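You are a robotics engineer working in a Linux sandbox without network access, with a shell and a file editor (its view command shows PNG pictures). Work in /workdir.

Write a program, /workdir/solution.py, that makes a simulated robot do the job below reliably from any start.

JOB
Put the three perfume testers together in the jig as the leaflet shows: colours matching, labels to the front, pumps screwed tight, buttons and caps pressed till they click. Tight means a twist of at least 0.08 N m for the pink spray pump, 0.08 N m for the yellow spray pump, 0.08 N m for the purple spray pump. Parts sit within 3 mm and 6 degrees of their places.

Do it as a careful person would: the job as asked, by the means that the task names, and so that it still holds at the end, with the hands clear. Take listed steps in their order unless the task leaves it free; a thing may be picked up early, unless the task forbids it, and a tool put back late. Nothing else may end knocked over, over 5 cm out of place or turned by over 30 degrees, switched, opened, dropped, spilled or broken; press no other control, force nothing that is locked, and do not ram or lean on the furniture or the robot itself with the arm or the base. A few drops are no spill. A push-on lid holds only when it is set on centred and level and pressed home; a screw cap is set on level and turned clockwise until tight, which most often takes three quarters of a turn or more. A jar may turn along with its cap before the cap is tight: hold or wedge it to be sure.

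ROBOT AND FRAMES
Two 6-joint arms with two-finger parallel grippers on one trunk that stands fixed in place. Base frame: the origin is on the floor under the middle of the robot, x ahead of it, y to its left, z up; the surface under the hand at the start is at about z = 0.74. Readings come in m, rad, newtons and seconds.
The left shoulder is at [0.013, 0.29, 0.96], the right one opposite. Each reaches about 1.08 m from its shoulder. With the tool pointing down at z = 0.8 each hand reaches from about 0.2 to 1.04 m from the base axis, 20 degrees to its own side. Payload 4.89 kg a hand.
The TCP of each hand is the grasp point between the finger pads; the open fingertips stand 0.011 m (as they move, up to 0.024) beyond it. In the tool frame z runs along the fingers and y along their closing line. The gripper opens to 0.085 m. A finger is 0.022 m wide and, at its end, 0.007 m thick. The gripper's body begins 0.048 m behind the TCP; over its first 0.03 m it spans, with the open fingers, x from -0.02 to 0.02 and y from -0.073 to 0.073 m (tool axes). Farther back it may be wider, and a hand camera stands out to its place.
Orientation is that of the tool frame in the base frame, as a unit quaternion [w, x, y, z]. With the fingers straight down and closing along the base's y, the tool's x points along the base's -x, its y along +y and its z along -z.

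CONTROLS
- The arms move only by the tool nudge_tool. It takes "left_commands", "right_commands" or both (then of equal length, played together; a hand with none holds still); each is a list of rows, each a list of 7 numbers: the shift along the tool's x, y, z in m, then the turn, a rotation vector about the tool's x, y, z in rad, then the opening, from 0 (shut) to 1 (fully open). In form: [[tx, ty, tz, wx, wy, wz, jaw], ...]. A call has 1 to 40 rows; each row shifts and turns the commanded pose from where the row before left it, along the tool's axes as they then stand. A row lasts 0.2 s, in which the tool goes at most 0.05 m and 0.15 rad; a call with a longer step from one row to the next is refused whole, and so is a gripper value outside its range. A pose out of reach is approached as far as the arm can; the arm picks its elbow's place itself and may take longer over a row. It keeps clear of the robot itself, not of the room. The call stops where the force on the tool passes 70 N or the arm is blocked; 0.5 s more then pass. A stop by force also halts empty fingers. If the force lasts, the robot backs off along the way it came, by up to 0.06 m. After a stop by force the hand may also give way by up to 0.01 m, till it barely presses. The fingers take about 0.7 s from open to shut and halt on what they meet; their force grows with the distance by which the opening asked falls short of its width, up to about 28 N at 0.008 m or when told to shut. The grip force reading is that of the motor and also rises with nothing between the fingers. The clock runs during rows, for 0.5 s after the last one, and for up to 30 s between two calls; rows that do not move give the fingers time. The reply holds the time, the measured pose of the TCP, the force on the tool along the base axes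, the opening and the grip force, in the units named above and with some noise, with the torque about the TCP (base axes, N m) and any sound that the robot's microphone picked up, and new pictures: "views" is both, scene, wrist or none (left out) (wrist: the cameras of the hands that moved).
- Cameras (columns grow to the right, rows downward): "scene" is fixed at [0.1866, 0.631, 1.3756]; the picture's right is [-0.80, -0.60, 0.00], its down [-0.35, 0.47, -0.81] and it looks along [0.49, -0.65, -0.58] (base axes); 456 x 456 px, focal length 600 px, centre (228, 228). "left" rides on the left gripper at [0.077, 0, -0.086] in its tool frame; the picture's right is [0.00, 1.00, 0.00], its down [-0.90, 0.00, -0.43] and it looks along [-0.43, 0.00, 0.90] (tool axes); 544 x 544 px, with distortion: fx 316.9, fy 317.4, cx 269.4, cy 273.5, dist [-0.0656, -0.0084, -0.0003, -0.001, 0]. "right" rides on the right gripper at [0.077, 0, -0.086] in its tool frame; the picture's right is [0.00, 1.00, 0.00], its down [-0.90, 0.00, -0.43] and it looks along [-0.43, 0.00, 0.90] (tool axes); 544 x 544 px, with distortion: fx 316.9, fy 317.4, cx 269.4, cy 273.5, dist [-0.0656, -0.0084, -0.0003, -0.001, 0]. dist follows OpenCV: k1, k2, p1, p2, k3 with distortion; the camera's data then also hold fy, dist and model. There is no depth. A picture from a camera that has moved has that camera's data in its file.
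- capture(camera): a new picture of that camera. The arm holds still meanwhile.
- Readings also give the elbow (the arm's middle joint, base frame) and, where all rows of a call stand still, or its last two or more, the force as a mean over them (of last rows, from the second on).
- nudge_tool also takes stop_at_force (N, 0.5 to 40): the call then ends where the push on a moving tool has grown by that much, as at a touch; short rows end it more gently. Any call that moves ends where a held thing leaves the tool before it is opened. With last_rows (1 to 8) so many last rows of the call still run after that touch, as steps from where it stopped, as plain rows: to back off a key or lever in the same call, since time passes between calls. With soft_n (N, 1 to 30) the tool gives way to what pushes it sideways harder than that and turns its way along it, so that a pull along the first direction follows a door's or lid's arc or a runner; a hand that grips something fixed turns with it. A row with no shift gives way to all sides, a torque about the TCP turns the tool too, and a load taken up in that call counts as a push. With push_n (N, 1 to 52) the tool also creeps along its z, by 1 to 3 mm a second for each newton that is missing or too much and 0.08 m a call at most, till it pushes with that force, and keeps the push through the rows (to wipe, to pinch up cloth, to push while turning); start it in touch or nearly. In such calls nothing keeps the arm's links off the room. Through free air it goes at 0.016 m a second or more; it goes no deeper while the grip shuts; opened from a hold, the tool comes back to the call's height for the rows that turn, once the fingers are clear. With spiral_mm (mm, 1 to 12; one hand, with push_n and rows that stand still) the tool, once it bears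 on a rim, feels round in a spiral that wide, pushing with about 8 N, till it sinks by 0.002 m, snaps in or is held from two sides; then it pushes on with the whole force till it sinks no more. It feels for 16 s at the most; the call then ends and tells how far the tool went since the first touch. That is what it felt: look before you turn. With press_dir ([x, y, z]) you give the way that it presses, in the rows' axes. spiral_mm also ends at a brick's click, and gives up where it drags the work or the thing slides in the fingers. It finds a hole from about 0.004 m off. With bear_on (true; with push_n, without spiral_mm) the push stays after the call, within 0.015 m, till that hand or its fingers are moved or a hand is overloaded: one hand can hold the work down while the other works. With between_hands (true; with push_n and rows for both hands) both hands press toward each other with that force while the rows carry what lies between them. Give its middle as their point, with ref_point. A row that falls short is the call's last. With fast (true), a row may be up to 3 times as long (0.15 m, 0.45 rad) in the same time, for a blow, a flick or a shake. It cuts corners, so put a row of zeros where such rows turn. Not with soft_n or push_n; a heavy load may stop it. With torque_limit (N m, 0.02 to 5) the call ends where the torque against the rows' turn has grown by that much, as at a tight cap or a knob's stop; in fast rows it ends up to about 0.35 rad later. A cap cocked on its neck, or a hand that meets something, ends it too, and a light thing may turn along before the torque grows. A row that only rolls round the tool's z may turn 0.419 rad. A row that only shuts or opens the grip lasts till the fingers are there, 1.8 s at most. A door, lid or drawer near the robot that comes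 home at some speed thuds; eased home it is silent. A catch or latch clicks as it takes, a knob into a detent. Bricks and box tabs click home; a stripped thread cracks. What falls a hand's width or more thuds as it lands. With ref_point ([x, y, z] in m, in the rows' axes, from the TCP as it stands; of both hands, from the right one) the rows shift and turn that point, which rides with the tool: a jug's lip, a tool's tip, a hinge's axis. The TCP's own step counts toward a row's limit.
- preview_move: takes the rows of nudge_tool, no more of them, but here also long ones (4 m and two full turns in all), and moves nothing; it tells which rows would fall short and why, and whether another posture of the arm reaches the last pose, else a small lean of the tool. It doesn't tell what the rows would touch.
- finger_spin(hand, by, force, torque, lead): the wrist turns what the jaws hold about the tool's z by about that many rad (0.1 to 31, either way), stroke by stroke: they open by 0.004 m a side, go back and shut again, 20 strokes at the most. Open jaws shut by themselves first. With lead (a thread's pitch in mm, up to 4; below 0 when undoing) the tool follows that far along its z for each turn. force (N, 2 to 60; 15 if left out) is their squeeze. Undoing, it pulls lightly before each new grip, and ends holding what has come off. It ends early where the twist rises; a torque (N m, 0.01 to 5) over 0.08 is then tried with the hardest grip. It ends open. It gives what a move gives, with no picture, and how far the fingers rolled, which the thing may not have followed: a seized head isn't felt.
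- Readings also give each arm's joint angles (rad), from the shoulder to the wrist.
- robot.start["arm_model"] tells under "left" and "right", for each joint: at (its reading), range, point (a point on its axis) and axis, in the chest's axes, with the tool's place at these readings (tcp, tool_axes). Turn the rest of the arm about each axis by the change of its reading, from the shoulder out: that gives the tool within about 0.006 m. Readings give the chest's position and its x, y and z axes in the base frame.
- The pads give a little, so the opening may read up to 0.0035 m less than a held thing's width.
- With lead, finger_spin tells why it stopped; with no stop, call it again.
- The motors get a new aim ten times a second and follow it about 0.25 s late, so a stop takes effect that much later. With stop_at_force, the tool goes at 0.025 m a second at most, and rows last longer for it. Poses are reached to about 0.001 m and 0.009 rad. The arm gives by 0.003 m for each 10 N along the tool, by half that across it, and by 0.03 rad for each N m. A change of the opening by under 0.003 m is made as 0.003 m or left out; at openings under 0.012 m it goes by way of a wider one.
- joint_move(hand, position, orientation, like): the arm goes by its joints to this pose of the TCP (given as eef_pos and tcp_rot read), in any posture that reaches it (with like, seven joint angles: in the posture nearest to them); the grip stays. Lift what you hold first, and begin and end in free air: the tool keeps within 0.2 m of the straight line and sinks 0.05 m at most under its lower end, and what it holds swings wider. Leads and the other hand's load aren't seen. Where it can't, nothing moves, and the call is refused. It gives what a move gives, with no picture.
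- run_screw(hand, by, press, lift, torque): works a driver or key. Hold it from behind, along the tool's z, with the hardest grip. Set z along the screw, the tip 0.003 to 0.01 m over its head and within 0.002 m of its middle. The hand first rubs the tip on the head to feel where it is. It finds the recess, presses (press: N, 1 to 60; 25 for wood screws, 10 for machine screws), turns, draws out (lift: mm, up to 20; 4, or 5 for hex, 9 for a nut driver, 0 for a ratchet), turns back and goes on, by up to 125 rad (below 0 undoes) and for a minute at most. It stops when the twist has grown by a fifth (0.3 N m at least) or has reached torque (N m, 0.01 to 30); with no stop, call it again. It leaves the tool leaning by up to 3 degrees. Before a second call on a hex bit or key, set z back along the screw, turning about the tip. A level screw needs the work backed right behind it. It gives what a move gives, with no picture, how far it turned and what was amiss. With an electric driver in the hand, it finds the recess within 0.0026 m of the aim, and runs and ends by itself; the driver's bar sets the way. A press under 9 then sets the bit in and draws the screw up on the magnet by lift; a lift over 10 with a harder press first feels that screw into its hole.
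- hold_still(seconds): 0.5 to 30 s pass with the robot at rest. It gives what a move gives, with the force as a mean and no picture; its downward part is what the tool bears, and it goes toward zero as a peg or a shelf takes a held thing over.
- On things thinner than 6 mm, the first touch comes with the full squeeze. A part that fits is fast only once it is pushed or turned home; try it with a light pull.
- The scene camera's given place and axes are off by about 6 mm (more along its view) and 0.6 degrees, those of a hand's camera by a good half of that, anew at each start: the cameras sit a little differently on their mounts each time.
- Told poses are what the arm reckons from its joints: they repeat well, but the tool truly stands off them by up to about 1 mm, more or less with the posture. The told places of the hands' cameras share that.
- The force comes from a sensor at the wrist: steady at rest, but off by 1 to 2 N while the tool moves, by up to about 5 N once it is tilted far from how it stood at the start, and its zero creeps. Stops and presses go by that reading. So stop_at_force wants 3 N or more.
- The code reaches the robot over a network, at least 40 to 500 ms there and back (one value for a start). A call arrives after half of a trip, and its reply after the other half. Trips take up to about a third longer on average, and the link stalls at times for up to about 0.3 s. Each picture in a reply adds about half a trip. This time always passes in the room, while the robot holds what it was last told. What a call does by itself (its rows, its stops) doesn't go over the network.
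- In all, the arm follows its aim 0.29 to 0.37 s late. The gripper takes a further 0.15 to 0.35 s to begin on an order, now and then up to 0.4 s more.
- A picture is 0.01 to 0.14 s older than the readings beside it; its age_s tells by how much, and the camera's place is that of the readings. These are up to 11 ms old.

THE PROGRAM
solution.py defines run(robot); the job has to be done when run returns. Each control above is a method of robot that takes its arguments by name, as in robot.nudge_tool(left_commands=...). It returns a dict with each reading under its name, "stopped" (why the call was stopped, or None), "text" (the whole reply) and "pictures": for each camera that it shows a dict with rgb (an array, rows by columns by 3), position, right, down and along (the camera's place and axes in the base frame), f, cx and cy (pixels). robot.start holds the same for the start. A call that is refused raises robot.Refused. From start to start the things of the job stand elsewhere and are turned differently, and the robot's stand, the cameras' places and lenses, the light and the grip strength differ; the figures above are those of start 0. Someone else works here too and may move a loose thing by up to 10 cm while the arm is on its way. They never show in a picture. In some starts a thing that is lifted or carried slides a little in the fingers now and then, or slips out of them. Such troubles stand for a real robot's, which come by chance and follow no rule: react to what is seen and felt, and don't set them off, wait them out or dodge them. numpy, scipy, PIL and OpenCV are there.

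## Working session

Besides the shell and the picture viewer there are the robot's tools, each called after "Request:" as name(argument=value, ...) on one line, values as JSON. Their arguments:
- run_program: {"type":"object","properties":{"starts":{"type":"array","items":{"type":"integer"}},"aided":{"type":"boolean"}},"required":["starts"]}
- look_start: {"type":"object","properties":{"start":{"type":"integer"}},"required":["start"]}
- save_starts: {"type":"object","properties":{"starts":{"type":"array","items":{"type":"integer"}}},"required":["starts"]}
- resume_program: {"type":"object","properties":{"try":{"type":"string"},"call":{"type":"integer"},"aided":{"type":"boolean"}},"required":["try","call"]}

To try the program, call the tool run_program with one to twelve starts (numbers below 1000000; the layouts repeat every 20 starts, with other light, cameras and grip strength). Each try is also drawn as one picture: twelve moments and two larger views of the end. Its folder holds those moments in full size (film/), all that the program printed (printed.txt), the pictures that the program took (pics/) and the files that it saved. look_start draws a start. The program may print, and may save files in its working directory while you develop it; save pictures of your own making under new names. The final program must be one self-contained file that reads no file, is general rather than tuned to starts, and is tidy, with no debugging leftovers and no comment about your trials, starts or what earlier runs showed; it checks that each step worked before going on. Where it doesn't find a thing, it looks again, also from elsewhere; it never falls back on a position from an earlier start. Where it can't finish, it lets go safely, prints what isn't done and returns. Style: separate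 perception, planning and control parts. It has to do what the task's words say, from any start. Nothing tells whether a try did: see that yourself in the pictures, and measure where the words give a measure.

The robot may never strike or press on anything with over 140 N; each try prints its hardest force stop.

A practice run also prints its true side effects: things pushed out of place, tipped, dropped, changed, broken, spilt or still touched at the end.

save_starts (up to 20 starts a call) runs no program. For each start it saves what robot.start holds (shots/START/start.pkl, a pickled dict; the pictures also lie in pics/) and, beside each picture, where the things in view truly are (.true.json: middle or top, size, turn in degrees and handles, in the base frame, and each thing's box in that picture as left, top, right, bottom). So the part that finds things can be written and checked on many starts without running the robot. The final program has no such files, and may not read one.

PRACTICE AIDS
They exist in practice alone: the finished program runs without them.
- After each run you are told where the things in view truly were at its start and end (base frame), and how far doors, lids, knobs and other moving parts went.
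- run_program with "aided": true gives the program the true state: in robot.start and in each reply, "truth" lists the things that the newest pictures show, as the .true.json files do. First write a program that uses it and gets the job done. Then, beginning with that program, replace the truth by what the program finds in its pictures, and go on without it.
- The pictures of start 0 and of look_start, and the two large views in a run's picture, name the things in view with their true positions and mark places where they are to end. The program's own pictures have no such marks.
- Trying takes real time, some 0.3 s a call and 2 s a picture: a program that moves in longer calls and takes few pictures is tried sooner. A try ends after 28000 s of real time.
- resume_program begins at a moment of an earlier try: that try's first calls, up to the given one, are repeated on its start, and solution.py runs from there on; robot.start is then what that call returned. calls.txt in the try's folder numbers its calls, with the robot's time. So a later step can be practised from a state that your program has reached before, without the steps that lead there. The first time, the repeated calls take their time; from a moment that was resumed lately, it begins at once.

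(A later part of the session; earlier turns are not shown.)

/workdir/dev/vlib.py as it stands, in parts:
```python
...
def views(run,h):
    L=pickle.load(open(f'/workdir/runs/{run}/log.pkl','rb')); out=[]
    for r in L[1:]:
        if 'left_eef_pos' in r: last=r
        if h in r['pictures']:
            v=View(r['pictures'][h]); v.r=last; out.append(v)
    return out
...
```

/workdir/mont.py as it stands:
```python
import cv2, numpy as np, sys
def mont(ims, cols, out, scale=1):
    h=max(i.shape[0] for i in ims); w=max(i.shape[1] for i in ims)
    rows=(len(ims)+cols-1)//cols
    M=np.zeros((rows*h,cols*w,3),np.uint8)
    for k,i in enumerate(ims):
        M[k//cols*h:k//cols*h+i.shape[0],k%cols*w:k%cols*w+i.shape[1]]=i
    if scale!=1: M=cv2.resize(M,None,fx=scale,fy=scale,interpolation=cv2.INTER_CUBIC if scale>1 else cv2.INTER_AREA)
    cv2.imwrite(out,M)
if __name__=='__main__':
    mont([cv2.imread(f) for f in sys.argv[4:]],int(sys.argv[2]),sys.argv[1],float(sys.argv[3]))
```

Request:
run_program(starts=[1,2,3,4,5,6,7,8,9,10], aided=true)

```text
start 1: the program ran to its end; ended at 51 s after 37 calls; force stops 0; side effects: none; picture: runs/009_start1/film.png
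truly, at the start (base frame, m): rose tester bottle middle [0.772, 0.191, 0.777], turned -173.0 degrees; mimosa tester bottle middle [0.688, 0.429, 0.777], turned 136.0 degrees; violet tester bottle middle [0.747, 0.359, 0.777], turned -13.0 degrees; pink spray pump middle [0.786, -0.311, 0.79], turned -80.0 degrees; spray button middle [0.576, -0.152, 0.747], turned -160.0 degrees; pink tester cap middle [0.637, 0.232, 0.76], turned -87.0 degrees; yellow spray pump middle [0.797, -0.368, 0.79], turned -80.0 degrees; spray button middle [0.59, -0.328, 0.747], turned -99.0 degrees; yellow tester cap middle [0.7, 0.271, 0.756], turned -111.0 degrees; purple spray pump middle [0.776, -0.254, 0.79], turned -80.0 degrees; spray button middle [0.663, -0.288, 0.747], turned -156.0 degrees; purple tester cap middle [0.812, 0.012, 0.756], turned 2.0 degrees; pump block middle [0.786, -0.311, 0.771], turned -80.0 degrees
truly, at the end (base frame, m): rose tester bottle middle [0.772, 0.191, 0.777], turned -173.0 degrees; mimosa tester bottle middle [0.688, 0.429, 0.777], turned 136.0 degrees; violet tester bottle middle [0.747, 0.359, 0.777], turned -13.0 degrees; pink spray pump middle [0.786, -0.311, 0.79], turned -80.0 degrees; spray button middle [0.576, -0.152, 0.747], turned -160.0 degrees; pink tester cap middle [0.637, 0.232, 0.76], turned -87.0 degrees; yellow spray pump middle [0.797, -0.368, 0.79], turned -80.0 degrees; spray button middle [0.59, -0.328, 0.747], turned -99.0 degrees; spray button middle [0.663, -0.288, 0.747], turned -156.0 degrees; purple tester cap middle [0.812, 0.012, 0.756], turned 2.0 degrees; pump block middle [0.786, -0.311, 0.771], turned -80.0 degrees; leaflet middle [0.988, -0.035, 0.873], turned -94.0 degrees

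start 2: the program ran to its end; ended at 43 s after 35 calls; force stops 0; side effects: none; picture: runs/009_start2/film.png
truly, at the start (base frame, m): rose tester bottle middle [0.921, 0.251, 0.777], turned -60.0 degrees; mimosa tester bottle middle [0.755, 0.185, 0.777], turned 18.0 degrees; violet tester bottle middle [0.731, 0.015, 0.777], turned 111.0 degrees; pink spray pump middle [0.795, -0.275, 0.79], turned -85.0 degrees; spray button middle [0.611, -0.161, 0.747], turned 176.0 degrees; pink tester cap middle [0.563, 0.288, 0.76], turned -78.0 degrees; yellow spray pump middle [0.8, -0.332, 0.79], turned -85.0 degrees; spray button middle [0.731, -0.158, 0.747], turned 20.0 degrees; yellow tester cap middle [0.719, 0.367, 0.76], turned -73.0 degrees; purple spray pump middle [0.79, -0.217, 0.79], turned -85.0 degrees; spray button middle [0.724, -0.284, 0.747], turned -77.0 degrees; purple tester cap middle [0.671, 0.164, 0.76], turned -82.0 degrees; pump block middle [0.795, -0.275, 0.771], turned -85.0 degrees
truly, at the end (base frame, m): rose tester bottle middle [0.921, 0.251, 0.777], turned -60.0 degrees; mimosa tester bottle middle [0.755, 0.185, 0.777], turned 18.0 degrees; violet tester bottle middle [0.731, 0.015, 0.777], turned 111.0 degrees; pink spray pump middle [0.795, -0.275, 0.79], turned -85.0 degrees; spray button middle [0.611, -0.161, 0.747], turned 176.0 degrees; pink tester cap middle [0.563, 0.288, 0.76], turned -78.0 degrees; yellow spray pump middle [0.8, -0.332, 0.79], turned -85.0 degrees; spray button middle [0.731, -0.158, 0.747], turned 20.0 degrees; yellow tester cap middle [0.719, 0.367, 0.76], turned -73.0 degrees; purple spray pump middle [0.79, -0.217, 0.79], turned -85.0 degrees; spray button middle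 [0.724, -0.284, 0.747], turned -77.0 degrees; purple tester cap middle [0.671, 0.164, 0.76], turned -82.0 degrees; pump block middle [0.795, -0.275, 0.771], turned -85.0 degrees; leaflet middle [0.972, -0.019, 0.873], turned -95.0 degrees

start 3: the program ran to its end; ended at 60 s after 37 calls; force stops 0; side effects: none; picture: runs/009_start3/film.png
truly, at the start (base frame, m): rose tester bottle middle [0.74, 0.356, 0.777], turned 66.0 degrees; mimosa tester bottle middle [0.728, 0.019, 0.777], turned -133.0 degrees; violet tester bottle middle [0.523, 0.274, 0.777], turned 37.0 degrees; pink spray pump middle [0.678, -0.162, 0.79], turned -101.0 degrees; spray button middle [0.645, -0.027, 0.747], turned -75.0 degrees; pink tester cap middle [0.554, 0.365, 0.756], turned 170.0 degrees; yellow spray pump middle [0.668, -0.219, 0.79], turned -101.0 degrees; spray button middle [0.531, -0.07, 0.747], turned -113.0 degrees; yellow tester cap middle [0.545, 0.453, 0.756], turned -66.0 degrees; purple spray pump middle [0.689, -0.105, 0.79], turned -101.0 degrees; spray button middle [0.499, -0.189, 0.747], turned -91.0 degrees; purple tester cap middle [0.728, 0.256, 0.756], turned 174.0 degrees; pump block middle [0.678, -0.162, 0.771], turned -101.0 degrees; leaflet middle [0.907, 0.053, 0.873], turned -99.0 degrees
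truly, at the end (base frame, m): rose tester bottle middle [0.74, 0.356, 0.777], turned 66.0 degrees; mimosa tester bottle middle [0.728, 0.019, 0.777], turned -133.0 degrees; violet tester bottle middle [0.523, 0.274, 0.777], turned 37.0 degrees; spray button middle [0.645, -0.027, 0.747], turned -75.0 degrees; pink tester cap middle [0.554, 0.365, 0.756], turned 170.0 degrees; yellow spray pump middle [0.668, -0.219, 0.79], turned -101.0 degrees; spray button middle [0.531, -0.07, 0.747], turned -113.0 degrees; yellow tester cap middle [0.545, 0.453, 0.756], turned -66.0 degrees; purple spray pump middle [0.689, -0.105, 0.79], turned -101.0 degrees; spray button middle [0.499, -0.189, 0.747], turned -91.0 degrees; purple tester cap middle [0.728, 0.256, 0.756], turned 174.0 degrees; pump block middle [0.678, -0.162, 0.771], turned -101.0 degrees

start 4: the program ran to its end; ended at 51 s after 35 calls; force stops 0; side effects: none; picture: runs/009_start4/film.png
truly, at the start (base frame, m): rose tester bottle middle [0.664, 0.174, 0.777], turned 41.0 degrees; mimosa tester bottle middle [0.914, -0.034, 0.777], turned -24.0 degrees; violet tester bottle middle [0.654, -0.054, 0.777], turned 67.0 degrees; pink spray pump middle [0.871, -0.274, 0.79], turned -85.0 degrees; spray button middle [0.645, -0.133, 0.747], turned -94.0 degrees; pink tester cap middle [0.779, 0.253, 0.76], turned -90.0 degrees; yellow spray pump middle [0.876, -0.331, 0.79], turned -85.0 degrees; spray button middle [0.73, -0.22, 0.747], turned -118.0 degrees; yellow tester cap middle [0.63, 0.313, 0.76], turned -111.0 degrees; purple spray pump middle [0.866, -0.216, 0.79], turned -85.0 degrees; spray button middle [0.746, -0.325, 0.747], turned -102.0 degrees; purple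 tester cap middle [0.854, 0.226, 0.76], turned -120.0 degrees; pump block middle [0.871, -0.274, 0.771], turned -85.0 degrees; leaflet middle [1.077, 0.096, 0.873], turned -87.0 degrees
truly, at the end (base frame, m): rose tester bottle middle [0.664, 0.174, 0.777], turned 41.0 degrees; mimosa tester bottle middle [0.914, -0.034, 0.777], turned -24.0 degrees; pink spray pump middle [0.871, -0.274, 0.79], turned -85.0 degrees; spray button middle [0.645, -0.133, 0.747], turned -94.0 degrees; pink tester cap middle [0.779, 0.253, 0.76], turned -90.0 degrees; yellow spray pump middle [0.876, -0.331, 0.79], turned -85.0 degrees; spray button middle [0.73, -0.22, 0.747], turned -118.0 degrees; yellow tester cap middle [0.63, 0.313, 0.76], turned -111.0 degrees; purple spray pump middle [0.866, -0.216, 0.79], turned -85.0 degrees; spray button middle [0.746, -0.325, 0.747], turned -102.0 degrees; purple tester cap middle [0.854, 0.226, 0.76], turned -120.0 degrees; pump block middle [0.871, -0.274, 0.771], turned -85.0 degrees

start 5: the program ran to its end; ended at 44 s after 35 calls; force stops 0; side effects: none; picture: runs/009_start5/film.png
truly, at the start (base frame, m): rose tester bottle middle [0.825, 0.074, 0.777], turned -7.0 degrees; mimosa tester bottle middle [0.939, 0.351, 0.777], turned 25.0 degrees; violet tester bottle middle [0.579, 0.204, 0.777], turned 1.0 degrees; pink spray pump middle [0.798, -0.1, 0.79], turned -84.0 degrees; spray button middle [0.636, -0.027, 0.747], turned -93.0 degrees; pink tester cap middle [0.765, 0.239, 0.76], turned -58.0 degrees; yellow spray pump middle [0.804, -0.158, 0.79], turned -84.0 degrees; spray button middle [0.67, -0.198, 0.747], turned -103.0 degrees; yellow tester cap middle [0.584, 0.282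, 0.756], turned -141.0 degrees; purple spray pump middle [0.793, -0.042, 0.79], turned -84.0 degrees; spray button middle [0.592, -0.192, 0.747], turned -104.0 degrees; purple tester cap middle [0.685, 0.272, 0.756], turned -160.0 degrees; pump block middle [0.798, -0.1, 0.771], turned -84.0 degrees
truly, at the end (base frame, m): rose tester bottle middle [0.825, 0.074, 0.777], turned -7.0 degrees; mimosa tester bottle middle [0.939, 0.351, 0.777], turned 25.0 degrees; violet tester bottle middle [0.579, 0.204, 0.777], turned 1.0 degrees; pink spray pump middle [0.798, -0.1, 0.79], turned -84.0 degrees; spray button middle [0.636, -0.027, 0.747], turned -93.0 degrees; pink tester cap middle [0.765, 0.239, 0.76], turned -58.0 degrees; yellow spray pump middle [0.804, -0.158, 0.79], turned -84.0 degrees; spray button middle [0.67, -0.198, 0.747], turned -103.0 degrees; yellow tester cap middle [0.584, 0.282, 0.756], turned -141.0 degrees; purple spray pump middle [0.793, -0.042, 0.79], turned -84.0 degrees; spray button middle [0.592, -0.192, 0.747], turned -104.0 degrees; purple tester cap middle [0.685, 0.272, 0.756], turned -160.0 degrees; pump block middle [0.798, -0.1, 0.771], turned -84.0 degrees

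start 6: the program ran to its end; ended at 64 s after 37 calls; force stops 0; side effects: none; picture: runs/009_start6/film.png
truly, at the start (base frame, m): rose tester bottle middle [0.852, 0.204, 0.777], turned -162.0 degrees; mimosa tester bottle middle [0.727, 0.154, 0.777], turned -104.0 degrees; violet tester bottle middle [0.727, -0.104, 0.777], turned -35.0 degrees; pink spray pump middle [0.673, -0.334, 0.79], turned -108.0 degrees; spray button middle [0.541, -0.223, 0.747], turned -125.0 degrees; pink tester cap middle [0.478, 0.082, 0.76], turned -105.0 degrees; yellow spray pump middle [0.656, -0.389, 0.79], turned -108.0 degrees; spray button middle [0.507, -0.374, 0.747], turned -89.0 degrees; yellow tester cap middle [0.496, 0.326, 0.756], turned 93.0 degrees; purple spray pump middle [0.691, -0.279, 0.79], turned -108.0 degrees; spray button middle [0.567, -0.345, 0.747], turned -15.0 degrees; purple tester cap middle [0.605, 0.062, 0.756], turned -16.0 degrees; pump block middle [0.673, -0.334, 0.771], turned -108.0 degrees
truly, at the end (base frame, m): rose tester bottle middle [0.852, 0.204, 0.777], turned -162.0 degrees; mimosa tester bottle middle [0.727, 0.154, 0.777], turned -104.0 degrees; violet tester bottle middle [0.727, -0.104, 0.777], turned -35.0 degrees; pink spray pump middle [0.673, -0.334, 0.79], turned -108.0 degrees; spray button middle [0.541, -0.223, 0.747], turned -125.0 degrees; pink tester cap middle [0.478, 0.082, 0.76], turned -105.0 degrees; yellow spray pump middle [0.656, -0.389, 0.79], turned -108.0 degrees; spray button middle [0.507, -0.374, 0.747], turned -89.0 degrees; yellow tester cap middle [0.496, 0.326, 0.756], turned 93.0 degrees; purple spray pump middle [0.691, -0.279, 0.79], turned -108.0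 degrees; spray button middle [0.567, -0.345, 0.747], turned -15.0 degrees; purple tester cap middle [0.605, 0.062, 0.756], turned -16.0 degrees; pump block middle [0.673, -0.334, 0.771], turned -108.0 degrees; leaflet middle [0.897, -0.164, 0.873], turned -90.0 degrees

start 7: the program ran to its end; ended at 53 s after 37 calls; force stops 0; side effects: none; picture: runs/009_start7/film.png
truly, at the start (base frame, m): rose tester bottle middle [0.489, 0.232, 0.777], turned 101.0 degrees; mimosa tester bottle middle [0.723, 0.166, 0.777], turned 83.0 degrees; violet tester bottle middle [0.735, -0.051, 0.777], turned 11.0 degrees; pink spray pump middle [0.679, -0.194, 0.79], turned -90.0 degrees; spray button middle [0.466, -0.065, 0.747], turned -129.0 degrees; pink tester cap middle [0.591, 0.344, 0.756], turned 43.0 degrees; yellow spray pump middle [0.679, -0.252, 0.79], turned -90.0 degrees; spray button middle [0.578, -0.149, 0.747], turned 51.0 degrees; yellow tester cap middle [0.595, 0.467, 0.756], turned 140.0 degrees; purple spray pump middle [0.679, -0.136, 0.79], turned -90.0 degrees; spray button middle [0.616, -0.254, 0.747], turned -95.0 degrees; purple tester cap middle [0.625, 0.215, 0.76], turned -115.0 degrees; pump block middle [0.679, -0.194, 0.771], turned -90.0 degrees; leaflet middle [0.913, 0.08, 0.873], turned -96.0 degrees
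truly, at the end (base frame, m): rose tester bottle middle [0.489, 0.232, 0.777], turned 101.0 degrees; mimosa tester bottle middle [0.723, 0.166, 0.777], turned 83.0 degrees; violet tester bottle middle [0.735, -0.051, 0.777], turned 11.0 degrees; pink spray pump middle [0.679, -0.194, 0.79], turned -90.0 degrees; pink tester cap middle [0.591, 0.344, 0.756], turned 43.0 degrees; yellow spray pump middle [0.679, -0.252, 0.79], turned -90.0 degrees; spray button middle [0.578, -0.149, 0.747], turned 51.0 degrees; yellow tester cap middle [0.595, 0.467, 0.756], turned 140.0 degrees; purple spray pump middle [0.679, -0.136, 0.79], turned -90.0 degrees; spray button middle [0.616, -0.254, 0.747], turned -95.0 degrees; purple tester cap middle [0.625, 0.215, 0.76], turned -115.0 degrees; pump block middle [0.679, -0.194, 0.771], turned -90.0 degrees

start 8: the program ran to its end; ended at 56 s after 37 calls; force stops 0; side effects: none; picture: runs/009_start8/film.png
truly, at the start (base frame, m): rose tester bottle middle [0.673, 0.348, 0.777], turned 29.0 degrees; mimosa tester bottle middle [0.741, 0.254, 0.777], turned -147.0 degrees; violet tester bottle middle [0.766, 0.166, 0.777], turned 162.0 degrees; pink spray pump middle [0.723, -0.134, 0.79], turned -74.0 degrees; spray button middle [0.604, -0.116, 0.747], turned -71.0 degrees; pink tester cap middle [0.524, 0.295, 0.76], turned -60.0 degrees; yellow spray pump middle [0.739, -0.189, 0.79], turned -74.0 degrees; spray button middle [0.539, -0.202, 0.747], turned -124.0 degrees; yellow tester cap middle [0.656, 0.451, 0.756], turned 14.0 degrees; purple spray pump middle [0.707, -0.078, 0.79], turned -74.0 degrees; spray button middle [0.464, -0.235, 0.747], turned -108.0 degrees; purple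 tester cap middle [0.468, 0.151, 0.76], turned -77.0 degrees; pump block middle [0.723, -0.134, 0.771], turned -74.0 degrees; leaflet middle [0.918, 0.165, 0.873], turned -91.0 degrees
truly, at the end (base frame, m): rose tester bottle middle [0.673, 0.348, 0.777], turned 29.0 degrees; mimosa tester bottle middle [0.741, 0.254, 0.777], turned -147.0 degrees; violet tester bottle middle [0.766, 0.166, 0.777], turned 162.0 degrees; pink spray pump middle [0.723, -0.134, 0.79], turned -74.0 degrees; spray button middle [0.604, -0.116, 0.747], turned -71.0 degrees; pink tester cap middle [0.524, 0.295, 0.76], turned -60.0 degrees; spray button middle [0.539, -0.202, 0.747], turned -124.0 degrees; yellow tester cap middle [0.656, 0.451, 0.756], turned 14.0 degrees; purple spray pump middle [0.707, -0.078, 0.79], turned -74.0 degrees; spray button middle [0.464, -0.235, 0.747], turned -108.0 degrees; purple tester cap middle [0.468, 0.151, 0.76], turned -77.0 degrees; pump block middle [0.723, -0.134, 0.771], turned -74.0 degrees

start 9: the program ran to its end; ended at 54 s after 37 calls; force stops 0; side effects: none; picture: runs/009_start9/film.png
truly, at the start (base frame, m): rose tester bottle middle [0.853, 0.276, 0.777], turned 85.0 degrees; mimosa tester bottle middle [0.715, 0.172, 0.777], turned -106.0 degrees; violet tester bottle middle [0.555, -0.135, 0.777], turned -42.0 degrees; pink spray pump middle [0.76, -0.318, 0.79], turned -98.0 degrees; spray button middle [0.604, -0.314, 0.747], turned -89.0 degrees; pink tester cap middle [0.703, 0.102, 0.756], turned 64.0 degrees; yellow spray pump middle [0.752, -0.375, 0.79], turned -98.0 degrees; spray button middle [0.523, -0.286, 0.747], turned -117.0 degrees; yellow tester cap middle [0.527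, 0.216, 0.756], turned 18.0 degrees; purple spray pump middle [0.768, -0.26, 0.79], turned -98.0 degrees; spray button middle [0.61, -0.378, 0.747], turned -79.0 degrees; purple tester cap middle [0.517, 0.007, 0.76], turned -96.0 degrees; pump block middle [0.76, -0.318, 0.771], turned -98.0 degrees
truly, at the end (base frame, m): rose tester bottle middle [0.853, 0.276, 0.777], turned 85.0 degrees; mimosa tester bottle middle [0.715, 0.172, 0.777], turned -106.0 degrees; violet tester bottle middle [0.555, -0.135, 0.777], turned -42.0 degrees; pink spray pump middle [0.76, -0.318, 0.79], turned -98.0 degrees; spray button middle [0.604, -0.314, 0.747], turned -89.0 degrees; pink tester cap middle [0.703, 0.102, 0.756], turned 64.0 degrees; yellow spray pump middle [0.752, -0.375, 0.79], turned -98.0 degrees; spray button middle [0.523, -0.286, 0.747], turned -117.0 degrees; yellow tester cap middle [0.527, 0.216, 0.756], turned 18.0 degrees; purple spray pump middle [0.768, -0.26, 0.79], turned -98.0 degrees; spray button middle [0.61, -0.378, 0.747], turned -79.0 degrees; purple tester cap middle [0.517, 0.007, 0.76], turned -96.0 degrees; pump block middle [0.76, -0.318, 0.771], turned -98.0 degrees

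start 10: the program ran to its end; ended at 45 s after 35 calls; force stops 0; side effects: none; picture: runs/009_start10/film.png
truly, at the start (base frame, m): rose tester bottle middle [0.84, 0.311, 0.777], turned 98.0 degrees; mimosa tester bottle middle [0.586, 0.199, 0.777], turned 121.0 degrees; violet tester bottle middle [0.979, 0.309, 0.777], turned -80.0 degrees; pink spray pump middle [0.858, -0.295, 0.79], turned -99.0 degrees; spray button middle [0.7, -0.196, 0.747], turned -87.0 degrees; pink tester cap middle [0.781, 0.243, 0.756], turned -54.0 degrees; yellow spray pump middle [0.85, -0.352, 0.79], turned -99.0 degrees; spray button middle [0.786, -0.279, 0.747], turned -78.0 degrees; yellow tester cap middle [0.883, 0.245, 0.756], turned -99.0 degrees; purple spray pump middle [0.867, -0.238, 0.79], turned -99.0 degrees; spray button middle [0.693, -0.307, 0.747], turned 142.0 degrees; purple tester cap middle [0.674, 0.073, 0.756], turned -147.0 degrees; pump block middle [0.858, -0.295, 0.771], turned -99.0 degrees
truly, at the end (base frame, m): rose tester bottle middle [0.84, 0.311, 0.777], turned 98.0 degrees; mimosa tester bottle middle [0.586, 0.199, 0.777], turned 121.0 degrees; violet tester bottle middle [0.979, 0.309, 0.777], turned -80.0 degrees; pink spray pump middle [0.858, -0.295, 0.79], turned -99.0 degrees; spray button middle [0.7, -0.196, 0.747], turned -87.0 degrees; pink tester cap middle [0.781, 0.243, 0.756], turned -54.0 degrees; yellow spray pump middle [0.85, -0.352, 0.79], turned -99.0 degrees; spray button middle [0.786, -0.279, 0.747], turned -78.0 degrees; yellow tester cap middle [0.883, 0.245, 0.756], turned -99.0 degrees; purple spray pump middle [0.867, -0.238, 0.79], turned -99.0 degrees; spray button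 middle [0.693, -0.307, 0.747], turned 142.0 degrees; purple tester cap middle [0.674, 0.073, 0.756], turned -147.0 degrees; pump block middle [0.858, -0.295, 0.771], turned -99.0 degrees; leaflet middle [1.048, -0.088, 0.873], turned -86.0 degrees
```

```bash
cd /workdir; python3 - <<'E'
import sys; sys.path.insert(0,'/workdir/dev'); sys.path.insert(0,'/workdir')
from vlib import *
from mont import mont
ims=[]
for s in (10,3,9):
    V=views(f'009_start{s}','left')[1:]; W=views(f'009_start{s}','right')[1:]
    ims+=[v.pic['rgb'][...,::-1] for v in (V[0],V[2],V[3],V[5],W[2])]
mont(ims,5,'v/a.png',0.72)
E
```

```text
(no output)
```

View /workdir/v/a.png

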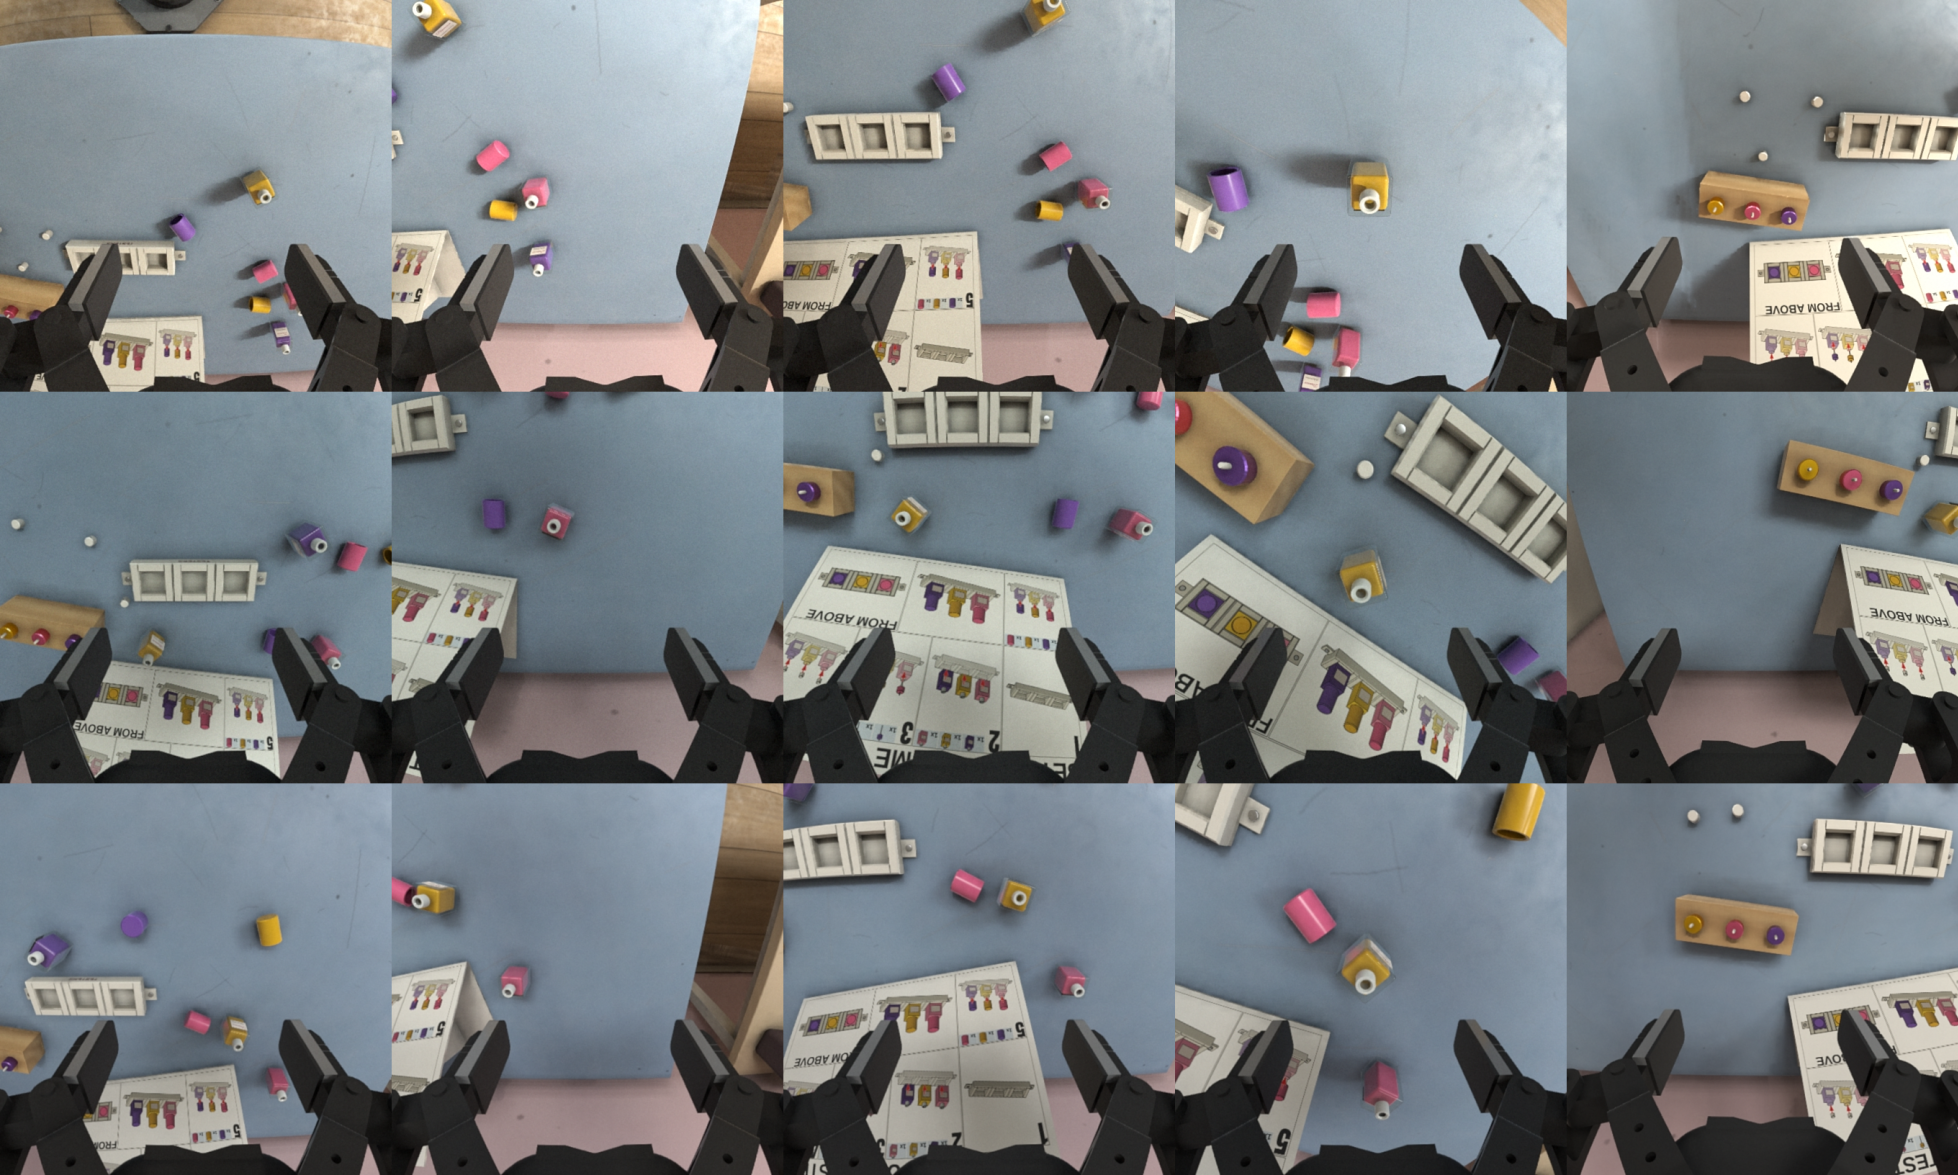

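```bash
cd /workdir; cat > /tmp/t.py <<'E'
import sys; sys.path.insert(0,'/workdir/dev'); sys.path.insert(0,'/workdir')
from vlib import *
from mont import mont
# density of table-relative log chroma, each pixel drawn in its own colour
A=np.zeros((900,900,3),np.uint8); B=np.zeros((900,900,3),np.uint8)
rng=np.random.default_rng(0)
for s in range(1,11):
  for h in('left','right'):
    V=views(f'009_start{s}',h)[1:]
    ms=np.array([np.median(v.rgb[:300].reshape(-1,3),0) for v in V]); c=np.log(ms/ms[:,1:2])[:,[0,2]]
    print(s,h[0],np.median(c,0).round(3),c.std(0).round(3),ms[:,1].min(),ms[:,1].max(),end=' | ' if h=='left' else '\n')
    for v,m in zip(V,ms):
        im=cv2.GaussianBlur(v.rgb,(0,0),1.0); g=np.abs(cv2.Laplacian(cv2.GaussianBlur(v.rgb,(0,0),1.5),-1)).max(2); g2=cv2.morphologyEx(im,cv2.MORPH_GRADIENT,np.ones((3,3))).max(2)
        ok=g2<14; px=im[ok]; l=np.log((px+8)/(m+8))
        a=l[:,0]-l[:,1]; b=l[:,2]-l[:,1]; L=l.max(1)
        k=(np.hypot(a,b)>0.3)|(rng.random(len(a))<0.02)
        col=px[k][:,::-1].astype(np.uint8)
        A[np.clip(300-b[k]*250,0,899).astype(int),np.clip(200+a[k]*400,0,899).astype(int)]=col
        k=(np.hypot(a,b)<0.45)&(rng.random(len(a))<0.03); col=np.clip(px[k][:,::-1]+20,0,255).astype(np.uint8)
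        B[np.clip(300-l[k,1]*300,0,899).astype(int),np.clip(300+(a-b)[k]*1000,0,899).astype(int)]=col
for t in np.arange(-2.5,2,0.25):
    cv2.putText(A,f'{t}',(0,int(300-t*250)),0,0.45,(255,255,255)); cv2.putText(A,f'{t}',(int(200+t*400),890),0,0.45,(255,255,255)); cv2.putText(B,f'{t}',(0,int(300-t*300)),0,0.45,(255,255,255))
for t in np.arange(-.2,.6,.1): cv2.putText(B,f'{t:.1f}',(int(300+t*1000),890),0,0.45,(255,255,255))
mont([A,B],2,'v/a.png')
E
python3 /tmp/t.py
```

```text
1 l [-0.067  0.   ] [0.01  0.007] 107.0 140.0 | 1 r [-0.024 -0.022] [0.031 0.008] 124.0 143.0
2 l [-0.058 -0.007] [0.008 0.006] 109.0 145.0 | 2 r [-0.081  0.042] [0.012 0.004] 116.0 141.0
3 l [-0.131  0.082] [0.01  0.018] 117.0 152.0 | 3 r [-0.125  0.065] [0.016 0.006] 114.0 131.0
4 l [-0.086  0.081] [0.007 0.004] 101.0 121.0 | 4 r [-0.086  0.072] [0.02  0.009] 116.0 145.0
5 l [-0.051 -0.018] [0.009 0.013] 99.0 130.0 | 5 r [-0.065  0.   ] [0.017 0.006] 108.0 141.0
6 l [-0.125  0.038] [0.008 0.005] 101.0 119.0 | 6 r [-0.106  0.037] [0.04  0.024] 98.0 126.0
7 l [0.   0.04] [0.014 0.009] 97.0 121.0 | 7 r [-0.093  0.075] [0.012 0.006] 107.0 130.0
8 l [-0.1    0.059] [0.006 0.008] 161.0 187.0 | 8 r [-0.09   0.063] [0.015 0.004] 138.0 162.0
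9 l [-0.11   0.099] [0.008 0.004] 130.0 153.0 | 9 r [-0.102  0.079] [0.024 0.011] 107.0 138.0
10 l [-0.066  0.039] [0.007 0.01 ] 140.0 187.0 | 10 r [-0.05   0.014] [0.013 0.009] 122.0 151.0
```

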